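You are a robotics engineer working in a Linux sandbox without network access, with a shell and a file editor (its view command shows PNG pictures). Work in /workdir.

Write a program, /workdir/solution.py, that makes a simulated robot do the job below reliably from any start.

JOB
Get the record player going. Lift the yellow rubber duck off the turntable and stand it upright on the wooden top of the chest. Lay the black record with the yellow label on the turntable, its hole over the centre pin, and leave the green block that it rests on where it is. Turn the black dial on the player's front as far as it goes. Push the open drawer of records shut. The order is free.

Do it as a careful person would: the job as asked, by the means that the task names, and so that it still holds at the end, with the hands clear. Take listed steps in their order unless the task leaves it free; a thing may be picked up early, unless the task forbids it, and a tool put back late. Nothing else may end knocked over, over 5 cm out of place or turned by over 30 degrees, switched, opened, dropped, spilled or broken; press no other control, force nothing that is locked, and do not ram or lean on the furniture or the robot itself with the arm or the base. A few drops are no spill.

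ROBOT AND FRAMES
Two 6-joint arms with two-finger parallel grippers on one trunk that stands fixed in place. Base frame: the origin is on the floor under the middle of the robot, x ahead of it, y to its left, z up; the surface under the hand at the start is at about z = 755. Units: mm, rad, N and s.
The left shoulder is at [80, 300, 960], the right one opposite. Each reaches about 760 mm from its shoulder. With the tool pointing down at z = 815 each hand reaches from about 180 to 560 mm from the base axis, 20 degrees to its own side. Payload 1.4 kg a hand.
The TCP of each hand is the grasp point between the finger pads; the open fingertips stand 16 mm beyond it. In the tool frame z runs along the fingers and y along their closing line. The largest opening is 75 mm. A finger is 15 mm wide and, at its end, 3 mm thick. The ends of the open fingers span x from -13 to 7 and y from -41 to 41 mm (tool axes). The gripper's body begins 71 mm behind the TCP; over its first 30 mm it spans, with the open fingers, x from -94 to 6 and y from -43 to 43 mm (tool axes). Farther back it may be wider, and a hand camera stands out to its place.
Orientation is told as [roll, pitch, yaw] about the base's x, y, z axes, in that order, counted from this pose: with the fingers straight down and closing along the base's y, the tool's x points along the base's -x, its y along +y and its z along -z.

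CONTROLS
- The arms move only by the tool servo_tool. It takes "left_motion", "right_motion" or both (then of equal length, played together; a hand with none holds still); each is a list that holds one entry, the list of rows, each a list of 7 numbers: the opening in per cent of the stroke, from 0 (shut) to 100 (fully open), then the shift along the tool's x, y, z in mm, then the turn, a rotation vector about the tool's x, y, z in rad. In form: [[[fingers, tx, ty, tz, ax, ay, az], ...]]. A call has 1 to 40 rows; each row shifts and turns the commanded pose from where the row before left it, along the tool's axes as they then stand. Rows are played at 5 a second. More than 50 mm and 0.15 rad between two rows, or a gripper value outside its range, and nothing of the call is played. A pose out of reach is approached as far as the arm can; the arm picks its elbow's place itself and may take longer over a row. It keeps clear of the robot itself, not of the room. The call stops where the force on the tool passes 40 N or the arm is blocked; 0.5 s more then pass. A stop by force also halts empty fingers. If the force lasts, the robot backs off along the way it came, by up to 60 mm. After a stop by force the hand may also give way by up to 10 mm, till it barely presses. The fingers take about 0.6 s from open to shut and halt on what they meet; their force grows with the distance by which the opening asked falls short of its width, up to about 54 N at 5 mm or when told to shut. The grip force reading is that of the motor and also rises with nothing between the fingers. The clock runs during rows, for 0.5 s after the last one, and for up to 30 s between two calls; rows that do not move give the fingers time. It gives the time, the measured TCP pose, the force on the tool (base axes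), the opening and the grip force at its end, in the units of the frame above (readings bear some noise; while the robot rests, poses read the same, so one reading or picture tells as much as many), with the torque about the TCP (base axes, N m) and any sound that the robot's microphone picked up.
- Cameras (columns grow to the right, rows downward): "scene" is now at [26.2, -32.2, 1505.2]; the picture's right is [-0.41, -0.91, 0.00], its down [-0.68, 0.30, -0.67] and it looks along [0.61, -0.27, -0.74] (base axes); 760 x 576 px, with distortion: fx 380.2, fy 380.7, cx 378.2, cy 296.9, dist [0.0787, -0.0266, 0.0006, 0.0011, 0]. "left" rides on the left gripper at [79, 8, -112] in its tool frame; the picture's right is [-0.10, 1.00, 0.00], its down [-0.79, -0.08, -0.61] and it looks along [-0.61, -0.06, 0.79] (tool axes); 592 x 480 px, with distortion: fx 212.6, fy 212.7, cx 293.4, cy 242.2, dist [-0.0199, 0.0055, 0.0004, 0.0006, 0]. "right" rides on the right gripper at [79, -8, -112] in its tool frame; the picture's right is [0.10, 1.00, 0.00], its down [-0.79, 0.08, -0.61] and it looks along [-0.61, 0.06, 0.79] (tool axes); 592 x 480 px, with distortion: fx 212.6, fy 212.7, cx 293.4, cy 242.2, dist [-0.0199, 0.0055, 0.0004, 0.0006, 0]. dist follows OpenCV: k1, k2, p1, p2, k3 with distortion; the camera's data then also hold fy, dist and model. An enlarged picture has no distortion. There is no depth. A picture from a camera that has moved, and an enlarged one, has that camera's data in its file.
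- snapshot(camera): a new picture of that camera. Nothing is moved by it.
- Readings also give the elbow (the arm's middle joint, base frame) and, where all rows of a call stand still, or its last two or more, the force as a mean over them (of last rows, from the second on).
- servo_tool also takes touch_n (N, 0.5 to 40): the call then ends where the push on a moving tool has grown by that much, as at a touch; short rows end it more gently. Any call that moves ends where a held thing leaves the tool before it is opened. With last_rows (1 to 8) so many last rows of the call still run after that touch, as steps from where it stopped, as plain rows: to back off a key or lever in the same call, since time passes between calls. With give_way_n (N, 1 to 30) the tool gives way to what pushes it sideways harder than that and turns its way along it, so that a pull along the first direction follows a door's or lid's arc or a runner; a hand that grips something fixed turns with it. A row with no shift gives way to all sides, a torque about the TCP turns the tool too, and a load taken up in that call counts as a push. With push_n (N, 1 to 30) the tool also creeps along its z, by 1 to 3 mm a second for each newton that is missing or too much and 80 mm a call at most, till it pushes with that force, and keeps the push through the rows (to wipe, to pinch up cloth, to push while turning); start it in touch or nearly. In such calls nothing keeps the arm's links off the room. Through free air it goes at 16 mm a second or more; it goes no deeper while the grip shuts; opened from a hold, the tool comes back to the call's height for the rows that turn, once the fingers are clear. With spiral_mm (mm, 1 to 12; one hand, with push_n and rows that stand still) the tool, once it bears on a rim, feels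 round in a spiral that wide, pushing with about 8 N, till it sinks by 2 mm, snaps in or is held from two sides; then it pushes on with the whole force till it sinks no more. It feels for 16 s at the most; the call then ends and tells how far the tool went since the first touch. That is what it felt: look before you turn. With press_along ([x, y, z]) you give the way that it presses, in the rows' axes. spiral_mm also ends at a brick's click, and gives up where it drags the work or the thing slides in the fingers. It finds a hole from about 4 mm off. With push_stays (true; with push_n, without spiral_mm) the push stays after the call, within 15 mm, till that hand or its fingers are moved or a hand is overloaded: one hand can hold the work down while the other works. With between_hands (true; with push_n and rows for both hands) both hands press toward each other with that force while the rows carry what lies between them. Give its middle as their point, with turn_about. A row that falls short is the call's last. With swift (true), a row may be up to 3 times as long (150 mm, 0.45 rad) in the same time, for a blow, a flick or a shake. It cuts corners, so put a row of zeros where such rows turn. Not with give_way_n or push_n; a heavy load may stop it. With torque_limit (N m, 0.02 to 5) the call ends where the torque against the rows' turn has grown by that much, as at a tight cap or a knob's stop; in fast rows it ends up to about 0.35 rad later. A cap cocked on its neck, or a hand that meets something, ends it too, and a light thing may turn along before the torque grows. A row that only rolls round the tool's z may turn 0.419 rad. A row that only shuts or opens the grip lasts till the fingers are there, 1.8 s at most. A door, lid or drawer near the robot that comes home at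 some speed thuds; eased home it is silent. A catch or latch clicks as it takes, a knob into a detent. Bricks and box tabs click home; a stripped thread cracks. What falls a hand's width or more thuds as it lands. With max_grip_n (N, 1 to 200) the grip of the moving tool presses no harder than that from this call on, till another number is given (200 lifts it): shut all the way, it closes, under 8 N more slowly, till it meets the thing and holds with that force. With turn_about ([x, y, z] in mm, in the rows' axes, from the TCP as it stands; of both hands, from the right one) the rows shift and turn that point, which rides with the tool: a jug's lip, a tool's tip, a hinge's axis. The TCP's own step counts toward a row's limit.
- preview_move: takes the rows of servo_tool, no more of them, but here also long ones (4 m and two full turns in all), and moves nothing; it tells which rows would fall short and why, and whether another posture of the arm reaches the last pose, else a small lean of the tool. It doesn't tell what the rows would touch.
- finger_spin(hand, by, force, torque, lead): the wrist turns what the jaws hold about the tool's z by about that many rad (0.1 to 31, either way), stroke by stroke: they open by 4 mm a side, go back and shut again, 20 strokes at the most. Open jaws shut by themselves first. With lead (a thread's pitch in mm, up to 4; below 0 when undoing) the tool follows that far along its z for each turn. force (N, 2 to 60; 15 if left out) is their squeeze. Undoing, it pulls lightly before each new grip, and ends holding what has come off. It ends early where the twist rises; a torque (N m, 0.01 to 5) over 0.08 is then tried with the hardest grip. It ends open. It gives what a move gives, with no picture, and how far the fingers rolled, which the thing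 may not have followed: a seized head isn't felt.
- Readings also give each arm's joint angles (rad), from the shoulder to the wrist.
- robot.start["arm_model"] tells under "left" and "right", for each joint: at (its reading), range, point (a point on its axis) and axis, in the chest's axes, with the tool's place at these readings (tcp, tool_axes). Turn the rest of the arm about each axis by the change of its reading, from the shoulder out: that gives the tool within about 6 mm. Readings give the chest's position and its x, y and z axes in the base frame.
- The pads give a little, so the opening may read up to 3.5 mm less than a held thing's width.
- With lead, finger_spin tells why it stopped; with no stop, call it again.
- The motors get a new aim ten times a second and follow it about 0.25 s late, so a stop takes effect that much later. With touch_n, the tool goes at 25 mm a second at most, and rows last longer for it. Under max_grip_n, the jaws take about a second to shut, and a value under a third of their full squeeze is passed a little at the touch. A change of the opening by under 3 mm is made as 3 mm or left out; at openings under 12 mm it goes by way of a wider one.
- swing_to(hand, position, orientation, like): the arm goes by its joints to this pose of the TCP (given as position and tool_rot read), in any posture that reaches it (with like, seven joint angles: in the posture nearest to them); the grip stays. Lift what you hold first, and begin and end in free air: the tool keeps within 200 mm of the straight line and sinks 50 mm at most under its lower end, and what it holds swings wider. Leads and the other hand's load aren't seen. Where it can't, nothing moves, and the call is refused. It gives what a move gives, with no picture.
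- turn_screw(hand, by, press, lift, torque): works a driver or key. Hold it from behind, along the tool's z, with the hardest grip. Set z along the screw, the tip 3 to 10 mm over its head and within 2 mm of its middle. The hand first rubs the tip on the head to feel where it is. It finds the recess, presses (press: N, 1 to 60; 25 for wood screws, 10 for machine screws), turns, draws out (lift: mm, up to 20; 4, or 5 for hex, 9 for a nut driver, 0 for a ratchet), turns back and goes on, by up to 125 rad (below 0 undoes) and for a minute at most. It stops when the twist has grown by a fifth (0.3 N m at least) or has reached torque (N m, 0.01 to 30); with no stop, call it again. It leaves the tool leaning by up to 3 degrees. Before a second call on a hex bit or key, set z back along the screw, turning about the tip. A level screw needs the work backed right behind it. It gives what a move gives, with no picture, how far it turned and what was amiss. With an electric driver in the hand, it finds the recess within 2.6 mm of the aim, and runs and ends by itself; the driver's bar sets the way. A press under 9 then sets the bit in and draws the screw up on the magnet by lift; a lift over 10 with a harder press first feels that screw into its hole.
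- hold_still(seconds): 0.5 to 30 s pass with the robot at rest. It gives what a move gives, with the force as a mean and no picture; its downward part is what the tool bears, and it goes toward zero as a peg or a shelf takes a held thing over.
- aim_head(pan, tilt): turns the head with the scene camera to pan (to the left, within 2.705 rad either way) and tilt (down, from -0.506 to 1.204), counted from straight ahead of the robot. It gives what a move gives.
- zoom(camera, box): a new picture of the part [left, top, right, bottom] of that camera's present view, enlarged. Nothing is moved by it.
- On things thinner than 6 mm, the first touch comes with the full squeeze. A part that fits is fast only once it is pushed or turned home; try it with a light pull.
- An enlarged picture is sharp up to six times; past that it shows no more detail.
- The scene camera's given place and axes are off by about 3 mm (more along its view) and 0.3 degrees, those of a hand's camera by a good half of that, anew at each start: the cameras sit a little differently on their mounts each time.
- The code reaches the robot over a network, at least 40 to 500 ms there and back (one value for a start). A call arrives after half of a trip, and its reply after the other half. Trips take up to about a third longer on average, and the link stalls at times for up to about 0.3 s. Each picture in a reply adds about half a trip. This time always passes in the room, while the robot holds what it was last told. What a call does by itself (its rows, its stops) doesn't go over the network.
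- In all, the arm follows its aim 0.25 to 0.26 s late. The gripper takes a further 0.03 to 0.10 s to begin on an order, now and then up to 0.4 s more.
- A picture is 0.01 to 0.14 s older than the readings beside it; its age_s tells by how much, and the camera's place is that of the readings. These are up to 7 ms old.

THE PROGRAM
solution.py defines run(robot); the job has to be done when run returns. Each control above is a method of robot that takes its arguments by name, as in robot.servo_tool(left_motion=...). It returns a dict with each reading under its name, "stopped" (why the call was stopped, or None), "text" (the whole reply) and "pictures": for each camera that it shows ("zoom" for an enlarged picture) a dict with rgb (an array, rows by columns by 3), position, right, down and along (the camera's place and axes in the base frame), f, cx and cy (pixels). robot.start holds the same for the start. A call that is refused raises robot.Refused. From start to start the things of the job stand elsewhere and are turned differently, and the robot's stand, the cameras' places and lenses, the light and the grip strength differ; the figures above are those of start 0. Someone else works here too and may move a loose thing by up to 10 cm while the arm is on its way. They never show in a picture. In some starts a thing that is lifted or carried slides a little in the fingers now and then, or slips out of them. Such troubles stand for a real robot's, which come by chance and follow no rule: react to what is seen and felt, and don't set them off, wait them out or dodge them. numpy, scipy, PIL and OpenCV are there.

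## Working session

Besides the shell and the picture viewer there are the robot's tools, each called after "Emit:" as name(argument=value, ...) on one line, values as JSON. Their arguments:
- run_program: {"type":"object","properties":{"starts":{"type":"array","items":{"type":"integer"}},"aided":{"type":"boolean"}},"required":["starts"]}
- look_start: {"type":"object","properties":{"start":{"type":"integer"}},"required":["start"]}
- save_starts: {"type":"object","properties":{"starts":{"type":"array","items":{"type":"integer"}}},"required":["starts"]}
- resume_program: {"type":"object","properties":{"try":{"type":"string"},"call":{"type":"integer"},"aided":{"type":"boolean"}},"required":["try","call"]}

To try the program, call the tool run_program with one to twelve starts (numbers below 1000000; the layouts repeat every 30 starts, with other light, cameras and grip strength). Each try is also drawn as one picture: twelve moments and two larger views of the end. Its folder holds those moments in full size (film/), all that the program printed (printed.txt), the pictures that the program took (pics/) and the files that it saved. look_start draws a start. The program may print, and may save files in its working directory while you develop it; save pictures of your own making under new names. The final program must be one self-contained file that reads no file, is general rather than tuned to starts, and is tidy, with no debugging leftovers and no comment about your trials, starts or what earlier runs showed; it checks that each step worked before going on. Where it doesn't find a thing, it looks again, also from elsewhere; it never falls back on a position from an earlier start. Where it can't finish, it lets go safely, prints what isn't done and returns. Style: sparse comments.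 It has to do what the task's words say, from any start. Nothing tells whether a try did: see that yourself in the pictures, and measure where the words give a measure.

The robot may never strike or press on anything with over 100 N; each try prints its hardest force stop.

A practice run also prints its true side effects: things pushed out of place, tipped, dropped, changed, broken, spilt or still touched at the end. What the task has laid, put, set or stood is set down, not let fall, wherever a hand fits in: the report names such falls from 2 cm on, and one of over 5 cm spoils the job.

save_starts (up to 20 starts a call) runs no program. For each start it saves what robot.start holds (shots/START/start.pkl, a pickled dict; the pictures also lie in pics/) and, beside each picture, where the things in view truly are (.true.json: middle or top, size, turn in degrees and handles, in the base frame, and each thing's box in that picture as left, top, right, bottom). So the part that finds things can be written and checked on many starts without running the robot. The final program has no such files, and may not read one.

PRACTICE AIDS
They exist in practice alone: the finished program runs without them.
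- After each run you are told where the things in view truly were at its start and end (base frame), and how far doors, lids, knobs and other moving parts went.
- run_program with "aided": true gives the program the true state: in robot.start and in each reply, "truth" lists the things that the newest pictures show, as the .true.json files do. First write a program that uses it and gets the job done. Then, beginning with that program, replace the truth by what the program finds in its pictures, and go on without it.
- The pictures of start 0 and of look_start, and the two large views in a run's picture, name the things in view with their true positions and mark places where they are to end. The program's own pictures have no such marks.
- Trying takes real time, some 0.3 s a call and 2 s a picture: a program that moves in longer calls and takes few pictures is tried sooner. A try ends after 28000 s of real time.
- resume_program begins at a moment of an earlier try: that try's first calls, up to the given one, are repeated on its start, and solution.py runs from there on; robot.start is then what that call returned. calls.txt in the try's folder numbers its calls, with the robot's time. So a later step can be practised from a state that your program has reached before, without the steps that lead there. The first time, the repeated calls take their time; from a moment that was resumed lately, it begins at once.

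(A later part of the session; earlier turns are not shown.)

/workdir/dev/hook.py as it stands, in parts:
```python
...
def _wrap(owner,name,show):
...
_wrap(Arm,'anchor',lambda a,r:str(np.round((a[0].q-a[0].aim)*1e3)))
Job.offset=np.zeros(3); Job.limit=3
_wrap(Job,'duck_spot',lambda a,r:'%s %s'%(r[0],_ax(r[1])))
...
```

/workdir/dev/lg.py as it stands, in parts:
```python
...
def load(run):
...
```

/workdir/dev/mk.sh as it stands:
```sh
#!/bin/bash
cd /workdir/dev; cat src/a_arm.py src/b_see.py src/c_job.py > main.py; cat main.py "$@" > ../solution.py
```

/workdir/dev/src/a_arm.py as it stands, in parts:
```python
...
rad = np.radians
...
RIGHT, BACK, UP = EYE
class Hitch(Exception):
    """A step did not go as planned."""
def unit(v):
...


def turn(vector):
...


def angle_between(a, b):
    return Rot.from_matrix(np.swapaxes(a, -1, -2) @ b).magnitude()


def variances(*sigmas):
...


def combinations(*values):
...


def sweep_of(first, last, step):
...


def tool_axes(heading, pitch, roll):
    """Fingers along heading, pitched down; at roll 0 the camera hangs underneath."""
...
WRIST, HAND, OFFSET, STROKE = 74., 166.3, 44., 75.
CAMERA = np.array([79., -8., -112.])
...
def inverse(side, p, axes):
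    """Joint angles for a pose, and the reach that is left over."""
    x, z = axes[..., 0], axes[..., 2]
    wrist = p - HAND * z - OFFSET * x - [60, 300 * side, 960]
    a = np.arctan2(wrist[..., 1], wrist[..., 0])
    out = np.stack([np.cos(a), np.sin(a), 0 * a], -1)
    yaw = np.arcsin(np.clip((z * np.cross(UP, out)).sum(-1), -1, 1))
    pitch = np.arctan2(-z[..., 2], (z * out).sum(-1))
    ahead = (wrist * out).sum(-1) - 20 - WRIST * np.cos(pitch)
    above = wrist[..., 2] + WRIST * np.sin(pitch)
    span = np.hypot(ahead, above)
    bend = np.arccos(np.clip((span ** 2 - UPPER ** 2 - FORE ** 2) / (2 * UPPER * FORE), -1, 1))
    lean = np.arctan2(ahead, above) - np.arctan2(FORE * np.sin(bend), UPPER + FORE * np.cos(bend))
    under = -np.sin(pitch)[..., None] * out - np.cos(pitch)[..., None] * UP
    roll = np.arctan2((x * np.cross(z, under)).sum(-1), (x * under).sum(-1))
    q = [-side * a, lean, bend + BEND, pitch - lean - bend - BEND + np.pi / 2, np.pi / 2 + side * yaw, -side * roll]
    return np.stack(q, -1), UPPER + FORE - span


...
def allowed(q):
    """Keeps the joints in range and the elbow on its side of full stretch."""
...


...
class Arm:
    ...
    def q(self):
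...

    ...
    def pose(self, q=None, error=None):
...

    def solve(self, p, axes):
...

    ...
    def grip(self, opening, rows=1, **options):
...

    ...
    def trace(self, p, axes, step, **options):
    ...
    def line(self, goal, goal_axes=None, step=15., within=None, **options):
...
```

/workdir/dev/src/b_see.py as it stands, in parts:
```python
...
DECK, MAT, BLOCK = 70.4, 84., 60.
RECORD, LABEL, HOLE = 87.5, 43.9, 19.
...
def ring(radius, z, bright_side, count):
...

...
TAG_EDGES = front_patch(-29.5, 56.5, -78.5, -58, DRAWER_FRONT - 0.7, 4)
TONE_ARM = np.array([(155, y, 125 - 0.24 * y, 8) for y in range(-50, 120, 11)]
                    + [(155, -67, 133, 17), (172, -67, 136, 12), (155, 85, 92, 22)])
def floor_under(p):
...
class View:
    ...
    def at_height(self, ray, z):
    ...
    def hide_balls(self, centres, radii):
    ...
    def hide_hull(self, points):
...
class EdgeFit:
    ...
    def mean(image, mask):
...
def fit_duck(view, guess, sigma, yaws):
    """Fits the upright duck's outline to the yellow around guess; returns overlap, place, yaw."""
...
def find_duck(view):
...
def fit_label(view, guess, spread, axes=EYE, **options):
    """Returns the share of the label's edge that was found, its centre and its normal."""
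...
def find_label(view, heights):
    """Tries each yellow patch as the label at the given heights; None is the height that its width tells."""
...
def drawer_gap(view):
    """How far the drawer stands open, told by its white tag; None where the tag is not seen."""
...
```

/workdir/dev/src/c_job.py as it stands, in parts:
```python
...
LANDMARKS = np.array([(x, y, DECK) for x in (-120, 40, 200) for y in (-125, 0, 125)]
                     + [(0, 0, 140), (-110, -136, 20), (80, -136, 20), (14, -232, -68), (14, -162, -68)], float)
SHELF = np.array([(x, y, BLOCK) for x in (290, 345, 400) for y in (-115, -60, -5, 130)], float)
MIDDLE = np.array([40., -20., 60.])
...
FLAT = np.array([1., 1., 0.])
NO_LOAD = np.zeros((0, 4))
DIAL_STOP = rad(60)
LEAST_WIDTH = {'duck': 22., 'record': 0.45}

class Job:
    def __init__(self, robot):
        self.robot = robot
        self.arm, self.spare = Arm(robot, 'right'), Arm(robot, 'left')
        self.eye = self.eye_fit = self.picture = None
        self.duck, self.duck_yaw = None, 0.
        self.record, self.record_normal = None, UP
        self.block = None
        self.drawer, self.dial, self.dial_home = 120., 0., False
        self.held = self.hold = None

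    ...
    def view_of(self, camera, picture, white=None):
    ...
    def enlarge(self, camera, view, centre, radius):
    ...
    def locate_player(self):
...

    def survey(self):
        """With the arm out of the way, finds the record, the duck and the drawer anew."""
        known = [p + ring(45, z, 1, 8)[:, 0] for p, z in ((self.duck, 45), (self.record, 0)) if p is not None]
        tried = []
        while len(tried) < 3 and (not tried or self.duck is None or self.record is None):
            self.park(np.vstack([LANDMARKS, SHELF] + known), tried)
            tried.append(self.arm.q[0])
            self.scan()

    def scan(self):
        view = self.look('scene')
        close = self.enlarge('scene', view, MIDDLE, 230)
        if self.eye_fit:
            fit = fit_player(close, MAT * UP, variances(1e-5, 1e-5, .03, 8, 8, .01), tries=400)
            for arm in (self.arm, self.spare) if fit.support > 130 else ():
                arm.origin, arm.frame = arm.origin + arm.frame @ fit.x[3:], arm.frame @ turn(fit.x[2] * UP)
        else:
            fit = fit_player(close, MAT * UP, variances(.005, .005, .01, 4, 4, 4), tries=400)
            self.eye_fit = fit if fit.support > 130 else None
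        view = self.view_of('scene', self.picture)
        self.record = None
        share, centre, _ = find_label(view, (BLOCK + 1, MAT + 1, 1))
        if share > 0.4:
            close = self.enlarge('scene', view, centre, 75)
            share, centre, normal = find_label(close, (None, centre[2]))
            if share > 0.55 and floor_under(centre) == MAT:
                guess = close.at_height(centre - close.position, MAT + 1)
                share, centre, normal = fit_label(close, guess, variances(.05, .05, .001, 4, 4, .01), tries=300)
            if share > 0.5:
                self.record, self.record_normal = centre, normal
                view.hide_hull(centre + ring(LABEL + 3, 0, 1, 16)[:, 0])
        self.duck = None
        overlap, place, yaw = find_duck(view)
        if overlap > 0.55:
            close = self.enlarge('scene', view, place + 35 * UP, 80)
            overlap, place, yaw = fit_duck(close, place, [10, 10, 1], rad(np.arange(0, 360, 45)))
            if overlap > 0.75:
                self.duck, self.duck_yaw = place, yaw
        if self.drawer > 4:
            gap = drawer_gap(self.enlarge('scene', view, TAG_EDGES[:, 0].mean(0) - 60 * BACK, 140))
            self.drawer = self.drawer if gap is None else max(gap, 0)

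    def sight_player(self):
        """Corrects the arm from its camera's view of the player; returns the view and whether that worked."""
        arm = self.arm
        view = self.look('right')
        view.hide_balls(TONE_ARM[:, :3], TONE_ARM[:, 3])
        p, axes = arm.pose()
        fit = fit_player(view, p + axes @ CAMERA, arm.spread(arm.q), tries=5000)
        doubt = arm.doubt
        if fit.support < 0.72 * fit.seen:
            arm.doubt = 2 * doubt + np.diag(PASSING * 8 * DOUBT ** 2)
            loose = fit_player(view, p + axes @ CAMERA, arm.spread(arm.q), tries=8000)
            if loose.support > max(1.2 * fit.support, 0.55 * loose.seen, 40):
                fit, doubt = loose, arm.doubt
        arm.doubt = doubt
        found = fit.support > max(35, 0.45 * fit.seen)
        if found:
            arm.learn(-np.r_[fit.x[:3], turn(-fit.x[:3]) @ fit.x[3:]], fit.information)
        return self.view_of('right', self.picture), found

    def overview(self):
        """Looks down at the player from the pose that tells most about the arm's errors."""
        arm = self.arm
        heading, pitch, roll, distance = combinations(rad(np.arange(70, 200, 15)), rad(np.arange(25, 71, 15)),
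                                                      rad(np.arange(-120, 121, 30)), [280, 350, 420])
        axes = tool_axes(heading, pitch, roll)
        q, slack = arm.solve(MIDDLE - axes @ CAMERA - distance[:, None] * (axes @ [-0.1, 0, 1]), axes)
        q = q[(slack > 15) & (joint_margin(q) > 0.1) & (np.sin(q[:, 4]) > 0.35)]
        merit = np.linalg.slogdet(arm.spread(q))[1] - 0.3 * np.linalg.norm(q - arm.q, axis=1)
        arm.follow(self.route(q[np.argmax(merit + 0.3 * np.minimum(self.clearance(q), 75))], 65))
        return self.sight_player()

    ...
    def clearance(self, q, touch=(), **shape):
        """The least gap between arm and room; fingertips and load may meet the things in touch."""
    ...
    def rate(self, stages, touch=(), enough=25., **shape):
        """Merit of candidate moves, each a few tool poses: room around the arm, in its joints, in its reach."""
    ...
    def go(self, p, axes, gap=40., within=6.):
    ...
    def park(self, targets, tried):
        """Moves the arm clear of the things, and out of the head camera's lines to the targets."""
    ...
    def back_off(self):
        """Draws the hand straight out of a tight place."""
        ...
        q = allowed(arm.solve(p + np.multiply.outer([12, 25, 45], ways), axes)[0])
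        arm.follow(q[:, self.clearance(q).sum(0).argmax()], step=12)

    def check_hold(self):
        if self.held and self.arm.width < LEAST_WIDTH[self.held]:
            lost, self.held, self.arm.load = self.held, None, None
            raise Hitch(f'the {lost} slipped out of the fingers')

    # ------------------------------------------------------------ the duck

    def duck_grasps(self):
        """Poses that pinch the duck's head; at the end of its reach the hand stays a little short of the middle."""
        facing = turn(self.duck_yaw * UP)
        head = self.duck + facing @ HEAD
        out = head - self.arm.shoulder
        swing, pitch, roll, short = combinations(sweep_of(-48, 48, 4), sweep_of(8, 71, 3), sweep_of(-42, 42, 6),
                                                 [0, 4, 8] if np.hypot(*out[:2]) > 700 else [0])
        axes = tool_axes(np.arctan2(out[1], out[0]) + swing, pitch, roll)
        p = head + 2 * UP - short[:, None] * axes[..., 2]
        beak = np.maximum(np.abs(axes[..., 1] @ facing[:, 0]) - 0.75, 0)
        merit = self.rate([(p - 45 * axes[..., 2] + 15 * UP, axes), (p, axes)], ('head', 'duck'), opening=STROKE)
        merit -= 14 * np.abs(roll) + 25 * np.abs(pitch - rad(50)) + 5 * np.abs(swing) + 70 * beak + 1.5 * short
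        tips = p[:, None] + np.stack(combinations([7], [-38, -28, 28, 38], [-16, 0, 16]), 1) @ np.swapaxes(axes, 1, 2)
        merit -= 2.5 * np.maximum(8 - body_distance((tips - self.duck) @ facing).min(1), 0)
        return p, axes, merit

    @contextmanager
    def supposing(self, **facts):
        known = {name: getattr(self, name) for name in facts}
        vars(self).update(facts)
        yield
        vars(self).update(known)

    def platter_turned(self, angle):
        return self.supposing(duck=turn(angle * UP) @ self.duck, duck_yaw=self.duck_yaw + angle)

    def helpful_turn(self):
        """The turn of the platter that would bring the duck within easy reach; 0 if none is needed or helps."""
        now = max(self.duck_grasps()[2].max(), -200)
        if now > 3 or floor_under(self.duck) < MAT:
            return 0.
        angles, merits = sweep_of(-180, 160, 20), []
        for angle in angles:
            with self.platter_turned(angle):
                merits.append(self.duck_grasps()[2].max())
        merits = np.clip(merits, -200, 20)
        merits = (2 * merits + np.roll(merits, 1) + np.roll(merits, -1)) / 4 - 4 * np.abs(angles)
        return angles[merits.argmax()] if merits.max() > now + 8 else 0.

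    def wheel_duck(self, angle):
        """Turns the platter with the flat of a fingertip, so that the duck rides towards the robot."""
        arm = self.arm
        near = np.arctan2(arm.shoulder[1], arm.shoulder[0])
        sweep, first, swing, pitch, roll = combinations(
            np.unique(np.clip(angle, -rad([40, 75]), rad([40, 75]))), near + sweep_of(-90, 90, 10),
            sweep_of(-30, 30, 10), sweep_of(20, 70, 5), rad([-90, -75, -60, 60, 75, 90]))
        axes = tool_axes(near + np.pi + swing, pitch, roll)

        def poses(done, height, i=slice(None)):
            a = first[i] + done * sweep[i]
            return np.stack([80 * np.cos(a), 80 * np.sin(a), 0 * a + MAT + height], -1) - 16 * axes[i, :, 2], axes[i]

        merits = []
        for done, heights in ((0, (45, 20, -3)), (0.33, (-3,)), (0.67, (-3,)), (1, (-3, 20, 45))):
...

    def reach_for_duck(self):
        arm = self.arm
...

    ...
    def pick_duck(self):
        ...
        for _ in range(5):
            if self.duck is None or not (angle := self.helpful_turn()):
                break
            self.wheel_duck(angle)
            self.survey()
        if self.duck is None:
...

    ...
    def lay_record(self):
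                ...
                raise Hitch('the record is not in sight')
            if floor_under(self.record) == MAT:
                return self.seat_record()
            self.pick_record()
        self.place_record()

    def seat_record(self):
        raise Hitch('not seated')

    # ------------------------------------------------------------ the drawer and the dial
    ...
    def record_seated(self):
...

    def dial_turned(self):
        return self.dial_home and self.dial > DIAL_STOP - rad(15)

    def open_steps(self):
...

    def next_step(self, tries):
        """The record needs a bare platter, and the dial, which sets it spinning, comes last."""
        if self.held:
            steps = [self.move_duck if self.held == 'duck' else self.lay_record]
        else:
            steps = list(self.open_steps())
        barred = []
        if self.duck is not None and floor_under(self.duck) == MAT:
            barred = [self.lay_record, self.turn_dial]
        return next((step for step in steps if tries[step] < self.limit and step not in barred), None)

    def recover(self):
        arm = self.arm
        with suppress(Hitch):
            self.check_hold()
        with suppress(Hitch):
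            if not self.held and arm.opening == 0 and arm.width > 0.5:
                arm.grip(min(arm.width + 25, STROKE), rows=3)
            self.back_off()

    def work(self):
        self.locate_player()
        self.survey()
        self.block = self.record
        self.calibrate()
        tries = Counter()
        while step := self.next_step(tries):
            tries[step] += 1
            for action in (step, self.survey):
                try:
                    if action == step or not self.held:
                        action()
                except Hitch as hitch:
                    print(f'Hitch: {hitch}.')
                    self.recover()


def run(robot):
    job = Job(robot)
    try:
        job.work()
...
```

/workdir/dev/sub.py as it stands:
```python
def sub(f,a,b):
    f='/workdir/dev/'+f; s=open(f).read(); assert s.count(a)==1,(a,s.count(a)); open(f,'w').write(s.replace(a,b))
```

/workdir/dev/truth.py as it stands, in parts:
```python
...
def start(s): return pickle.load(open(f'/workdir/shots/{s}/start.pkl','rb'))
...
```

```bash
cd /workdir/dev; cp -r src src_v4; cat > /tmp/e.py <<'E'
import sys,re; sys.path.insert(0,'/workdir/dev')
from sub import sub
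f='src/c_job.py'
s=open(f).read()
a=s.index('    def wheel_duck(self, angle):'); b=s.index('    def reach_for_duck(self):')
s=s[:a]+s[b:]
a=s.index('    @contextmanager'); b=s.index('    def helpful_turn(self):')
sup=s[a:b]; s=s[:a]+s[b:]
new='''    # ------------------------------------------------------------ the platter

    @contextmanager
    def platter_turned(self, angle):
        known = self.duck, self.duck_yaw
        if not self.platter_bare:
            self.duck, self.duck_yaw = turn(angle * UP) @ self.duck, self.duck_yaw + angle
        yield
        self.duck, self.duck_yaw = known

    def rub(self, tracks, angle=0., least=-90.):
        """Draws the flat of a fingertip along one of the tracks, if it can; the platter turns by angle with it."""
        arm = self.arm
        k, swing, pitch, roll = combinations(range(len(tracks)), sweep_of(-30, 30, 10), sweep_of(20, 70, 5),
                                             rad([-90, -75, -60, 60, 75, 90]))
        axes = tool_axes(bearing(-arm.shoulder) + swing, pitch, roll)

        def poses(n, height, i=slice(None)):
            return tracks[k[i], n] + height * UP - 16 * axes[i, :, 2], axes[i]

        merits, touch = [], ('turntable', 'player', 'record')
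        for n, heights in ((0, (45, 20, -3)), (3, (-3,)), (6, (-3,)), (9, (-3, 20, 45))):
            with self.platter_turned(STROKE_PARTS[n] * angle):
                merits.append(self.rate([poses(n, h) for h in heights], touch, 20, opening=0))
        length = np.linalg.norm(tracks[k, 9] - tracks[k, 0], axis=1)
        merit = np.min(merits, 0) - 3 * np.abs(roll) - 3 * np.abs(swing) + 10 * pitch + length / 8
        i = merit.argmax()
        if merit[i] < least:
            return False
        arm.grip(0, max_grip_n=20)
        self.go(*poses(0, 45, i), gap=30)
        self.sight_player()
        arm.line(*poses(0, 10, i), within=3)
        arm.line(*poses(0, -10, i), step=5)
        arm.trace(*poses(slice(1, None), -10, i), step=6)
        arm.line(*poses(9, 45, i), step=8)
        with self.platter_turned(bearing(tracks[k[i], 9]) - bearing(tracks[k[i], 0])):
            self.park(LANDMARKS, [])
        return True

    def wheel(self, angle):
        """Turns the platter by this angle, or part of it."""
        sweeps = np.clip(angle, -rad([40, 75]), rad([40, 75]))
        sweep, first = combinations(np.unique(sweeps), bearing(self.arm.shoulder) + sweep_of(-90, 90, 10))
        a = first[:, None] + np.outer(sweep, STROKE_PARTS)
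        return self.rub(np.stack([80 * np.cos(a), 80 * np.sin(a), 0 * a + MAT], -1), sweeps[1])

'''
m='    # ------------------------------------------------------------ the duck\n'
s=s.replace(m,new+m)
open(f,'w').write(s)
sub(f,'''NO_LOAD = ''','''STROKE_PARTS = np.linspace(0, 1, 10)
NO_LOAD = ''')
sub('src/a_arm.py','''def angle_between(''','''def bearing(v):
    return np.arctan2(v[..., 1], v[..., 0])


def angle_between(''')
sub('src/a_arm.py','a = np.arctan2(wrist[..., 1], wrist[..., 0])','a = bearing(wrist)')
sub(f,'np.arctan2(out[1], out[0])','bearing(out)')
sub(f,'''            if self.duck is None or not (angle := self.helpful_turn()):
                break
            self.wheel_duck(angle)
''','''            if self.duck is None or not (angle := self.helpful_turn()) or not self.wheel(angle):
                break
''')
sub(f,"        if now > 3 or floor_under(self.duck) < MAT:","        if now > 3 or self.platter_bare:")
sub(f,"self.duck, self.duck_yaw = None, 0.\n","self.duck, self.duck_yaw, self.platter_bare = None, 0., False\n")
sub(f,'''        raise Hitch('not seated')
''','''        """Slides a record that rides on the pin home. Only a pull in line with the pin leaves the platter still."""
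        offset = self.record * FLAT
        if np.linalg.norm(offset) < 3:
            offset = 3 * unit(self.arm.shoulder * FLAT)
        radii = np.array([[-70], [-55], [-40], [40], [55], [70]]) + (1 - STROKE_PARTS) * (np.linalg.norm(offset) + 5) - 5
        if not self.rub(radii[..., None] * unit(offset) + MAT * UP, least=0):
            self.wheel((bearing(self.arm.shoulder) - bearing(offset) + np.pi / 2) % np.pi - np.pi / 2)
''')
# scan split, hand-camera search
s=open(f).read()
a=s.index("        view = self.view_of('scene', self.picture)\n        self.record = None"); b=s.index('    def sight_player(self):')
s=s[:a]+'''        view = self.view_of('scene', self.picture)
        self.spot_things('scene', view)
        if self.drawer > 4:
            gap = drawer_gap(self.enlarge('scene', view, TAG_EDGES[:, 0].mean(0) - 60 * BACK, 140))
            self.drawer = self.drawer if gap is None else max(gap, 0)

    def spot_things(self, camera, view):
        if self.record is None:
            self.spot_record(camera, view)
        if self.record is not None:
            view.hide_hull(self.record + ring(LABEL + 3, 0, 1, 16)[:, 0])
        if self.duck is None:
            self.spot_duck(camera, view)

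    def spot_record(self, camera, view):
        share, centre, _ = find_label(view, (BLOCK + 1, MAT + 1, 1))
        if share > 0.4:
            close = self.enlarge(camera, view, centre, 75)
            share, centre, normal = find_label(close, (None, centre[2]))
            if share > 0.55 and floor_under(centre) == MAT:
                guess = close.at_height(centre - close.position, MAT + 1)
                share, centre, normal = fit_label(close, guess, variances(.05, .05, .001, 4, 4, .01), tries=300)
            if share > 0.5:
                self.record, self.record_normal = centre, normal

    def spot_duck(self, camera, view):
        overlap, place, _ = find_duck(view)
        if overlap > 0.55:
            close = self.enlarge(camera, view, place + 35 * UP, 80)
            overlap, place, yaw = fit_duck(close, place, [10, 10, 1], sweep_of(0, 315, 45))
            if overlap > 0.75:
                self.duck, self.duck_yaw, self.platter_bare = place, yaw, floor_under(place) < MAT

'''+s[b:]
a=s.index("    def survey(self):"); b=s.index("    def scan(self):")
s=s[:a]+'''    def survey(self):
        """Finds the things anew: by the head camera with the arm out of the way, then by the hand's."""
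        known = [p + ring(45, z, 1, 8)[:, 0] for p, z in ((self.duck, 45), (self.record, 0)) if p is not None]
        tried = []
        for target in (None, None, None, MIDDLE, SHELF.mean(0)):
            if target is None:
                self.park(np.vstack([LANDMARKS, SHELF] + known), tried)
                if not tried:
                    self.duck = self.record = None
                tried.append(self.arm.q[0])
                self.scan()
            else:
                self.spot_things('right', self.overview(target)[0])
            if self.duck is not None and self.record is not None:
                return

'''+s[b:]
a=s.index("    def next_step(self, tries):")
s=s[:a]+'''    def next_step(self, tries):
        """The record needs a bare platter, and the dial, which sets it spinning, comes last."""
        if self.held:
            steps = [self.move_duck if self.held == 'duck' else self.lay_record]
        else:
            steps = list(self.open_steps())
        barred = [] if self.platter_bare else [self.lay_record, self.turn_dial]
        if self.record_astray():
            steps = [self.seat_record if step == self.lay_record else step for step in steps if step not in barred]
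            barred = [self.turn_dial]
        return next((step for step in steps if tries[step] < TRIES and step not in barred), None)

    def recover(self):
        arm = self.arm
        with suppress(Hitch):
            self.check_hold()
        with suppress(Hitch):
            if not self.held and arm.opening == 0 and arm.width > 0.5:
                arm.grip(min(arm.width + 25, STROKE), rows=3)
            self.back_off()

    def let_go(self):
        """Lowers what the hand still holds onto whatever is under it, and draws the hand away."""
        arm = self.arm
        p, axes = arm.pose()
        middle = p + axes @ arm.load[:, :3].mean(0)
        p = p + (np.clip(middle, (-60, -90, 0), (580, 160, 0)) - middle) * FLAT
        arm.line(p, step=8, may_stop=True)
        depths = np.arange(0., 400., 3.)
        gaps = self.clearance(allowed(arm.solve(p - np.outer(depths, UP), axes)[0]))
        p = p - depths[np.argmax(gaps < 1)] * UP
        arm.line(p, step=5, may_stop=True)
        self.held, arm.load = None, None
        arm.grip(min(arm.width + 25, STROKE), rows=6)
        arm.line(p - 60 * axes[:, 2], step=8, may_stop=True)

    def attempt(self, action):
        try:
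            action()
            return True
        except (Hitch, self.robot.Refused, ValueError, IndexError, cv2.error) as hitch:
            print(f'Hitch: {hitch}.')
            self.recover()
            return False

    def work(self):
        self.attempt(self.survey)
        self.block = self.record
        if not any(self.attempt(self.calibrate) for _ in range(2)):
            return
        tries = Counter()
        while step := self.next_step(tries):
            tries[step] += 1
            self.attempt(step)
            if self.held and tries[step] == TRIES:
                self.attempt(self.let_go)
            if not self.held and not self.attempt(self.survey):
                self.attempt(self.survey)


def run(robot):
    job = Job(robot)
    try:
        job.locate_player()
    except (Hitch, robot.Refused) as hitch:
        print(f'Stopped: {hitch}.')
    else:
        job.work()
    complaints = job.open_steps().values()
    print('Not done: ' + '; '.join(complaints) + '.' if complaints else 'Done.')
'''
open(f,'w').write(s)
sub(f,'''    def dial_turned(self):''','''    def record_astray(self):
        return self.record is not None and floor_under(self.record) == MAT and not self.record_seated()

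    def dial_turned(self):''')
sub(f,'''            if floor_under(self.record) == MAT:
                return self.seat_record()
''','')
sub(f,"LEAST_WIDTH = ","TRIES = 5\nLEAST_WIDTH = ")
sub(f,'''    def overview(self):
        """Looks down at the player from''','''    def overview(self, target=MIDDLE):
        """Looks down at the target from''')
sub(f,"arm.solve(MIDDLE - axes @ CAMERA","arm.solve(target - axes @ CAMERA")
sub(f,'''        view.hide_balls(TONE_ARM[:, :3], TONE_ARM[:, 3])
        before''','''        view.hide_balls(TONE_ARM[:, :3], TONE_ARM[:, 3] + 3)
        before''')
E
python /tmp/e.py; sed -i 's/^Job.offset=np.zeros(3); Job.limit=3//' hook.py
cat > hook_off.py <<'E'

_rr=Job.record_rests
def _rests(s,*a):
    p,ax,m=_rr(s,*a)
    if len(p)==1:
        r=np.random.default_rng(int(abs(s.robot.start['right_position'][0])*10)); an=r.uniform(0,6.28); o=r.uniform(16,30)*np.array([np.cos(an),np.sin(an),0]); print('OFFSET',o); p=p+o+8*UP
    return p,ax,m
Job.record_rests=_rests
Job.drawer_shut=lambda s:True
Job.dial_turned=lambda s:True
_wrap(Job,'rub',lambda a,r:str(r))
E
./mk.sh hook.py hook_off.py; timeout 500 python fake.py 2 9 10 calibrate shut_drawer move_duck lay_record
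```

```text
2 rate 1s | [63]awer 5s draw:-37 knob:-5 | [27][26][32]duck 10s | [-0][-8][13][21][13]cord 11s play:6 robo:3 | 
9 rate 1s | [57]awer 4s draw:-53 | [-inf]move_duck HITCH there is no way to reach the duck | [27][14][14][31][14]cord 10s play:7 | 
10 rate 1s | [16]awer 6s ches:-15 draw:-56 | [18][18][26]duck 6s | [34][22][14][32][14]cord 14s play:7 | 
```

```bash
cd /workdir/dev; cat > /tmp/e.py <<'E'
import sys,re; sys.path.insert(0,'/workdir/dev')
from sub import sub
f='src/c_job.py'
sub(f,'''    @contextmanager
    def platter_turned(self, angle):
        known = self.duck, self.duck_yaw
        if not self.platter_bare:
            self.duck, self.duck_yaw = turn(angle * UP) @ self.duck, self.duck_yaw + angle
        yield
        self.duck, self.duck_yaw = known
''','''    def ride(self, angle):
        if not self.platter_bare:
            self.duck, self.duck_yaw = turn(angle * UP) @ self.duck, self.duck_yaw + angle

    @contextmanager
    def platter_turned(self, angle):
        self.ride(angle)
        yield
        self.ride(-angle)
''')
sub(f,'''        arm.line(*poses(9, 45, i), step=8)
        with self.platter_turned(bearing(tracks[k[i], 9]) - bearing(tracks[k[i], 0])):
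            self.park(LANDMARKS, [])
''','''        self.ride(bearing(tracks[k[i], 9]) - bearing(tracks[k[i], 0]))
        arm.line(*poses(9, 45, i), step=8)
''')
E
python /tmp/e.py; ./mk.sh hook.py hook_off.py; timeout 500 python fake.py 9 calibrate move_duck
```

```text
9 rate 1s | [10][10][25]duck 56s play:-3 | 
```

Emit:
run_program(starts=[2,5,8,10,17,24], aided=true)

```text
start 2: the program ran to its end; ended at 189 s after 90 calls; force stops 0; side effects: none; picture: runs/015_start2/film.png
truly, at the start (base frame, mm): rubber duck middle [534.0, -541.0, 882.0], turned -135.0 degrees; music chest top top [283.0, -642.0, 760.0], turned -175.0 degrees; valse record middle [162.0, -535.0, 820.0], turned -85.0 degrees; turntable top [506.0, -562.0, 843.0], turned -175.0 degrees; record player dial middle [348.0, -431.0, 799.0], turned to 0.0 degrees (shut 0.0, open 60.0); records drawer middle [487.0, -505.0, 631.0], slid to 70.0 (shut 0.0, open 299.0); block of soap middle [162.0, -535.0, 789.0], turned -85.0 degrees; tone arm middle [355.0, -607.0, 874.0], turned to -13.8 degrees (shut -14.0, open 0.0); tone arm pivot middle [360.0, -661.0, 858.0], turned to -0.0 degrees (shut 0.0, open 36.0); record player cord middle [345.0, -788.0, 776.0]; record player plug middle [303.0, -857.0, 859.0], turned -175.0 degrees; cards drawer middle [63.0, -615.0, 631.0], slid to 0.0 (shut 0.0, open 299.0); record player middle [466.0, -566.0, 802.0], turned -175.0 degrees; turntable middle [506.0, -562.0, 838.0], turned to 0.0 degrees (shut 0.0, open 360.0); tango record middle [387.0, -465.0, 595.0], turned -77.0 degrees; candle snuffer middle [440.0, 324.0, 477.0], turned 100.0 degrees
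truly, at the end (base frame, mm): rubber duck middle [180.0, -737.0, 797.0], turned -103.0 degrees; music chest top top [283.0, -642.0, 760.0], turned -175.0 degrees; valse record middle [506.0, -562.0, 844.0], turned -138.0 degrees; turntable top [506.0, -562.0, 843.0], turned -172.0 degrees; record player dial middle [348.0, -431.0, 799.0], turned to 0.0 degrees (shut 0.0, open 60.0); records drawer middle [487.0, -505.0, 631.0], slid to 70.0 (shut 0.0, open 299.0)
truly, parts that move: record player dial turns from 0 (shut) to 60 (open) degrees: 0 at the start, 0 to 0 on the way, 0 at the end; records drawer slides from 0 (shut) to 299 (open) mm: 70 at the start, 70 to 70 on the way, 70 at the end; tone arm turns from -14 (shut) to 0 (open) degrees: -13.8 at the start, -13.8 to -13.7 on the way, -13.7 at the end; tone arm pivot turns from 0 (shut) to 36 (open) degrees: -0 at the start, -0 to -0 on the way, 0 at the end; cards drawer slides from 0 (shut) to 299 (open) mm: 0 at the start, 0 to 0 on the way, 0 at the end; turntable turns from 0 (shut) to 360 (open) degrees: 0 at the start, -9.6 to 1.1 on the way, -2.9 at the end; maps drawer slides from 0 (shut) to 299 (open) mm: 0 at the start, 0 to 0 on the way, 0 at the end; candles drawer slides from 0 (shut) to 299 (open) mm: 0 at the start, 0 to 0 on the way, 0 at the end
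OFFSET [-24.1   7.1   0. ]
Done.

start 5: the program ran to its end; ended at 219 s after 98 calls; force stops 0; side effects: none; picture: runs/015_start5/film.png
truly, at the start (base frame, mm): rubber duck middle [612.0, -632.0, 873.0], turned -100.0 degrees; music chest top top [381.0, -651.0, 751.0], turned -176.0 degrees; valse record middle [262.0, -542.0, 812.0], turned -86.0 degrees; turntable top [606.0, -575.0, 835.0], turned -176.0 degrees; record player dial middle [450.0, -441.0, 791.0], turned to 0.0 degrees (shut 0.0, open 60.0); records drawer middle [587.0, -517.0, 623.0], slid to 70.0 (shut 0.0, open 299.0); block of soap middle [262.0, -542.0, 781.0], turned -86.0 degrees; tone arm middle [453.0, -618.0, 866.0], turned to -13.6 degrees (shut -14.0, open 0.0); tone arm pivot middle [458.0, -672.0, 850.0], turned to 0.0 degrees (shut 0.0, open 36.0); cards drawer middle [162.0, -620.0, 623.0], slid to 0.0 (shut 0.0, open 299.0); record player plug middle [397.0, -866.0, 851.0], turned -176.0 degrees
truly, at the end (base frame, mm): rubber duck middle [278.0, -737.0, 789.0], turned -99.0 degrees; music chest top top [381.0, -651.0, 751.0], turned -176.0 degrees; valse record middle [605.0, -575.0, 836.0], turned -54.0 degrees; turntable top [606.0, -575.0, 835.0], turned -168.0 degrees; record player dial middle [450.0, -441.0, 791.0], turned to 0.0 degrees (shut 0.0, open 60.0); records drawer middle [587.0, -517.0, 623.0], slid to 70.0 (shut 0.0, open 299.0); block of soap middle [262.0, -542.0, 781.0], turned -86.0 degrees; cards drawer middle [162.0, -620.0, 623.0], slid to 0.0 (shut 0.0, open 299.0)
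truly, parts that move: record player dial turns from 0 (shut) to 60 (open) degrees: 0 at the start, 0 to 0 on the way, 0 at the end; records drawer slides from 0 (shut) to 299 (open) mm: 70 at the start, 70 to 70 on the way, 70 at the end; tone arm turns from -14 (shut) to 0 (open) degrees: -13.6 at the start, -13.7 to -13.6 on the way, -13.7 at the end; tone arm pivot turns from 0 (shut) to 36 (open) degrees: 0 at the start, 0 to 0 on the way, 0 at the end; cards drawer slides from 0 (shut) to 299 (open) mm: 0 at the start, 0 to 0 on the way, 0 at the end; turntable turns from 0 (shut) to 360 (open) degrees: -0 at the start, -8.1 to -0 on the way, -8 at the end; maps drawer slides from 0 (shut) to 299 (open) mm: 0 at the start, 0 to 0 on the way, 0 at the end; candles drawer slides from 0 (shut) to 299 (open) mm: 0 at the start, 0 to 0 on the way, 0 at the end
OFFSET [22.1 -4.1  0. ]
Done.

start 8: the program ran to its end; ended at 296 s after 142 calls; force stops 0; side effects: none; picture: runs/015_start8/film.png
truly, at the start (base frame, mm): rubber duck middle [708.0, -84.0, 872.0], turned 108.0 degrees; music chest top top [633.0, -265.0, 750.0], turned -132.0 degrees; valse record middle [472.0, -269.0, 811.0], turned -42.0 degrees; record player dial middle [538.0, -66.0, 790.0], turned to 0.0 degrees (shut 0.0, open 60.0); records drawer middle [690.0, -26.0, 622.0], slid to 70.0 (shut 0.0, open 299.0); block of soap middle [472.0, -269.0, 780.0], turned -42.0 degrees; tone arm middle [662.0, -191.0, 865.0], turned to -13.6 degrees (shut -14.0, open 0.0)
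truly, at the end (base frame, mm): rubber duck middle [628.0, -406.0, 788.0], turned 35.0 degrees; music chest top top [633.0, -265.0, 750.0], turned -132.0 degrees; valse record middle [743.0, -56.0, 835.0], turned -93.0 degrees; turntable top [743.0, -55.0, 834.0], turned 173.0 degrees; record player dial middle [538.0, -66.0, 790.0], turned to 0.0 degrees (shut 0.0, open 60.0); records drawer middle [690.0, -26.0, 622.0], slid to 70.0 (shut 0.0, open 299.0); tone arm middle [662.0, -191.0, 865.0], turned to -13.7 degrees (shut -14.0, open 0.0); tone arm pivot middle [703.0, -227.0, 849.0], turned to 0.0 degrees (shut 0.0, open 36.0); turntable middle [743.0, -55.0, 829.0], turned to 55.3 degrees (shut 0.0, open 360.0)
truly, parts that move: record player dial turns from 0 (shut) to 60 (open) degrees: 0 at the start, 0 to 0 on the way, 0 at the end; records drawer slides from 0 (shut) to 299 (open) mm: 70 at the start, 70 to 70 on the way, 70 at the end; tone arm turns from -14 (shut) to 0 (open) degrees: -13.6 at the start, -13.7 to -13.6 on the way, -13.7 at the end; tone arm pivot turns from 0 (shut) to 36 (open) degrees: 0 at the start, 0 to 0 on the way, 0 at the end; cards drawer slides from 0 (shut) to 299 (open) mm: 0 at the start, 0 to 0 on the way, 0 at the end; turntable turns from 0 (shut) to 360 (open) degrees: -0 at the start, -0 to 61.2 on the way, 59.5 at the end; turntable turns from 0 (shut) to 360 (open) degrees: -0 at the start, -0 to 59.7 on the way, 55.3 at the end; candles drawer slides from 0 (shut) to 299 (open) mm: 0 at the start, 0 to 0 on the way, 0 at the end
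Hitch: the right arm was stopped in row 4 (right hand): the held thing left the tool; the commanded pose is now the measured one.
Hitch: the duck slipped out of the fingers.
OFFSET [-17.4  -7.6   0. ]
Done.

start 10: the program ran to its end; ended at 168 s after 92 calls; force stops 0; side effects: none; picture: runs/015_start10/film.png
truly, at the start (base frame, mm): rubber duck middle [567.0, 104.0, 885.0], turned 138.0 degrees; music chest top top [687.0, -111.0, 763.0], turned -84.0 degrees; valse record middle [581.0, -233.0, 824.0], turned 6.0 degrees; turntable top [604.0, 112.0, 847.0], turned -84.0 degrees; record player dial middle [475.0, -48.0, 803.0], turned to 0.0 degrees (shut 0.0, open 60.0); records drawer middle [547.0, 91.0, 635.0], slid to 70.0 (shut 0.0, open 299.0); block of soap middle [581.0, -233.0, 793.0], turned 6.0 degrees; turntable middle [604.0, 112.0, 842.0], turned to 0.0 degrees (shut 0.0, open 360.0); record player middle [608.0, 72.0, 806.0], turned -84.0 degrees; gavotte record middle [487.0, 180.0, 599.0], turned 108.0 degrees; tone arm middle [651.0, -39.0, 878.0], turned to -13.6 degrees (shut -14.0, open 0.0); cards drawer middle [663.0, -330.0, 635.0], slid to 0.0 (shut 0.0, open 299.0); tone arm pivot middle [705.0, -33.0, 862.0], turned to 0.0 degrees (shut 0.0, open 36.0); tango record middle [508.0, -9.0, 599.0], turned 14.0 degrees
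truly, at the end (base frame, mm): rubber duck middle [724.0, -394.0, 801.0], turned 85.0 degrees; music chest top top [687.0, -111.0, 763.0], turned -84.0 degrees; valse record middle [604.0, 111.0, 848.0], turned -38.0 degrees; turntable top [604.0, 112.0, 847.0], turned -75.0 degrees; record player dial middle [475.0, -48.0, 803.0], turned to 0.0 degrees (shut 0.0, open 60.0); records drawer middle [547.0, 91.0, 635.0], slid to 70.0 (shut 0.0, open 299.0); block of soap middle [581.0, -233.0, 793.0], turned 6.0 degrees; cards drawer middle [663.0, -330.0, 635.0], slid to 0.0 (shut 0.0, open 299.0); tone arm middle [651.0, -39.0, 878.0], turned to -13.7 degrees (shut -14.0, open 0.0); tone arm pivot middle [705.0, -33.0, 862.0], turned to 0.0 degrees (shut 0.0, open 36.0)
truly, parts that move: record player dial turns from 0 (shut) to 60 (open) degrees: 0 at the start, 0 to 0 on the way, 0 at the end; records drawer slides from 0 (shut) to 299 (open) mm: 70 at the start, 70 to 70 on the way, 70 at the end; turntable turns from 0 (shut) to 360 (open) degrees: 0 at the start, -13 to 0 on the way, -8.8 at the end; tone arm turns from -14 (shut) to 0 (open) degrees: -13.6 at the start, -13.7 to -13.6 on the way, -13.7 at the end; cards drawer slides from 0 (shut) to 299 (open) mm: 0 at the start, 0 to 0 on the way, 0 at the end; tone arm pivot turns from 0 (shut) to 36 (open) degrees: 0 at the start, 0 to 0 on the way, 0 at the end; turntable turns from 0 (shut) to 360 (open) degrees: 0 at the start, -0.4 to 0 on the way, -0.4 at the end; candles drawer slides from 0 (shut) to 299 (open) mm: 0 at the start, 0 to 0 on the way, 0 at the end
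OFFSET [-24.5  -0.4   0. ]
Done.

start 17: the program ran to its end; ended at 243 s after 112 calls; force stops 0; side effects: none; picture: runs/015_start17/film.png
truly, at the start (base frame, mm): rubber duck middle [753.0, -29.0, 879.0], turned 56.0 degrees; music chest top top [682.0, -243.0, 757.0], turned -130.0 degrees; valse record middle [521.0, -250.0, 818.0], turned -40.0 degrees; turntable top [787.0, -30.0, 841.0], turned -130.0 degrees; record player dial middle [582.0, -46.0, 797.0], turned to 0.0 degrees (shut 0.0, open 60.0); records drawer middle [733.0, -2.0, 628.0], slid to 70.0 (shut 0.0, open 299.0); block of soap middle [521.0, -250.0, 787.0], turned -40.0 degrees; cards drawer middle [506.0, -377.0, 628.0], slid to 0.0 (shut 0.0, open 299.0); tone arm middle [710.0, -168.0, 871.0], turned to -13.6 degrees (shut -14.0, open 0.0); tone arm pivot middle [751.0, -203.0, 856.0], turned to 0.0 degrees (shut 0.0, open 36.0); maps drawer middle [506.0, -377.0, 476.0], slid to 0.0 (shut 0.0, open 299.0); record player cord middle [829.0, -304.0, 774.0]; record player middle [761.0, -61.0, 799.0], turned -130.0 degrees
truly, at the end (base frame, mm): rubber duck middle [687.0, -383.0, 794.0], turned 49.0 degrees; music chest top top [682.0, -243.0, 757.0], turned -130.0 degrees; valse record middle [787.0, -30.0, 842.0], turned -174.0 degrees; turntable top [787.0, -30.0, 841.0], turned 162.0 degrees; record player dial middle [582.0, -46.0, 797.0], turned to 0.0 degrees (shut 0.0, open 60.0); records drawer middle [733.0, -2.0, 628.0], slid to 70.0 (shut 0.0, open 299.0); block of soap middle [521.0, -250.0, 787.0], turned -40.0 degrees; tone arm middle [710.0, -168.0, 871.0], turned to -13.7 degrees (shut -14.0, open 0.0); cards drawer middle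 [506.0, -377.0, 628.0], slid to 0.0 (shut 0.0, open 299.0); tone arm pivot middle [751.0, -203.0, 856.0], turned to 0.0 degrees (shut 0.0, open 36.0); record player plug middle [847.0, -383.0, 857.0], turned -130.0 degrees; record player cord middle [829.0, -304.0, 774.0]
truly, parts that move: record player dial turns from 0 (shut) to 60 (open) degrees: 0 at the start, 0 to 0 on the way, 0 at the end; records drawer slides from 0 (shut) to 299 (open) mm: 70 at the start, 70 to 70 on the way, 70 at the end; cards drawer slides from 0 (shut) to 299 (open) mm: 0 at the start, 0 to 0 on the way, 0 at the end; tone arm turns from -14 (shut) to 0 (open) degrees: -13.6 at the start, -13.7 to -13.6 on the way, -13.7 at the end; tone arm pivot turns from 0 (shut) to 36 (open) degrees: 0 at the start, 0 to 0 on the way, 0 at the end; maps drawer slides from 0 (shut) to 299 (open) mm: 0 at the start, 0 to 0 on the way, 0 at the end; turntable turns from 0 (shut) to 360 (open) degrees: -0 at the start, -0.1 to 68.1 on the way, 68.1 at the end; candles drawer slides from 0 (shut) to 299 (open) mm: 0 at the start, 0 to 0 on the way, 0 at the end
OFFSET [24.5  7.2  0. ]
Done.

start 24: the program ran to its end; ended at 223 s after 116 calls; force stops 0; side effects: none; picture: runs/015_start24/film.png
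truly, at the start (base frame, mm): rubber duck middle [730.0, -187.0, 878.0], turned 48.0 degrees; valse record middle [451.0, -395.0, 817.0], turned -51.0 degrees; turntable top [754.0, -230.0, 840.0], turned -141.0 degrees; record player dial middle [549.0, -207.0, 796.0], turned to 0.0 degrees (shut 0.0, open 60.0); records drawer middle [706.0, -192.0, 628.0], slid to 70.0 (shut 0.0, open 299.0); block of soap middle [451.0, -395.0, 786.0], turned -51.0 degrees; tone arm middle [651.0, -351.0, 870.0], turned to -13.6 degrees (shut -14.0, open 0.0); cards drawer middle [412.0, -517.0, 628.0], slid to 0.0 (shut 0.0, open 299.0); record player middle [722.0, -255.0, 798.0], turned -141.0 degrees; turntable middle [754.0, -230.0, 835.0], turned to -0.0 degrees (shut 0.0, open 360.0); tango record middle [601.0, -214.0, 591.0], turned -43.0 degrees; record player cord middle [742.0, -507.0, 773.0]; java record middle [719.0, -363.0, 591.0], turned 145.0 degrees; record player plug middle [745.0, -588.0, 856.0], turned -141.0 degrees
truly, at the end (base frame, mm): rubber duck middle [620.0, -549.0, 794.0], turned 155.0 degrees; music chest top top [610.0, -419.0, 756.0], turned -141.0 degrees; valse record middle [754.0, -230.0, 841.0], turned -40.0 degrees; turntable top [754.0, -230.0, 840.0], turned -108.0 degrees; record player dial middle [549.0, -207.0, 796.0], turned to 0.0 degrees (shut 0.0, open 60.0); records drawer middle [706.0, -192.0, 628.0], slid to 70.0 (shut 0.0, open 299.0); tone arm middle [651.0, -351.0, 871.0], turned to -13.7 degrees (shut -14.0, open 0.0); tone arm pivot middle [686.0, -393.0, 855.0], turned to 0.0 degrees (shut 0.0, open 36.0); turntable middle [754.0, -230.0, 835.0], turned to -33.0 degrees (shut 0.0, open 360.0)
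truly, parts that move: record player dial turns from 0 (shut) to 60 (open) degrees: 0 at the start, 0 to 0 on the way, 0 at the end; records drawer slides from 0 (shut) to 299 (open) mm: 70 at the start, 70 to 70 on the way, 70 at the end; tone arm turns from -14 (shut) to 0 (open) degrees: -13.6 at the start, -13.7 to -13.6 on the way, -13.7 at the end; cards drawer slides from 0 (shut) to 299 (open) mm: 0 at the start, 0 to 0 on the way, 0 at the end; turntable turns from 0 (shut) to 360 (open) degrees: -0 at the start, -33.2 to 3.9 on the way, -33 at the end; tone arm pivot turns from 0 (shut) to 36 (open) degrees: 0 at the start, 0 to 0 on the way, 0 at the end; maps drawer slides from 0 (shut) to 299 (open) mm: 0 at the start, 0 to 0 on the way, 0 at the end; candles drawer slides from 0 (shut) to 299 (open) mm: 0 at the start, 0 to 0 on the way, 0 at the end
Hitch: the right arm was stopped in row 5 (right hand): the held thing left the tool; the commanded pose is now the measured one.
OFFSET [ 4.5 17.   0. ]
Done.
```

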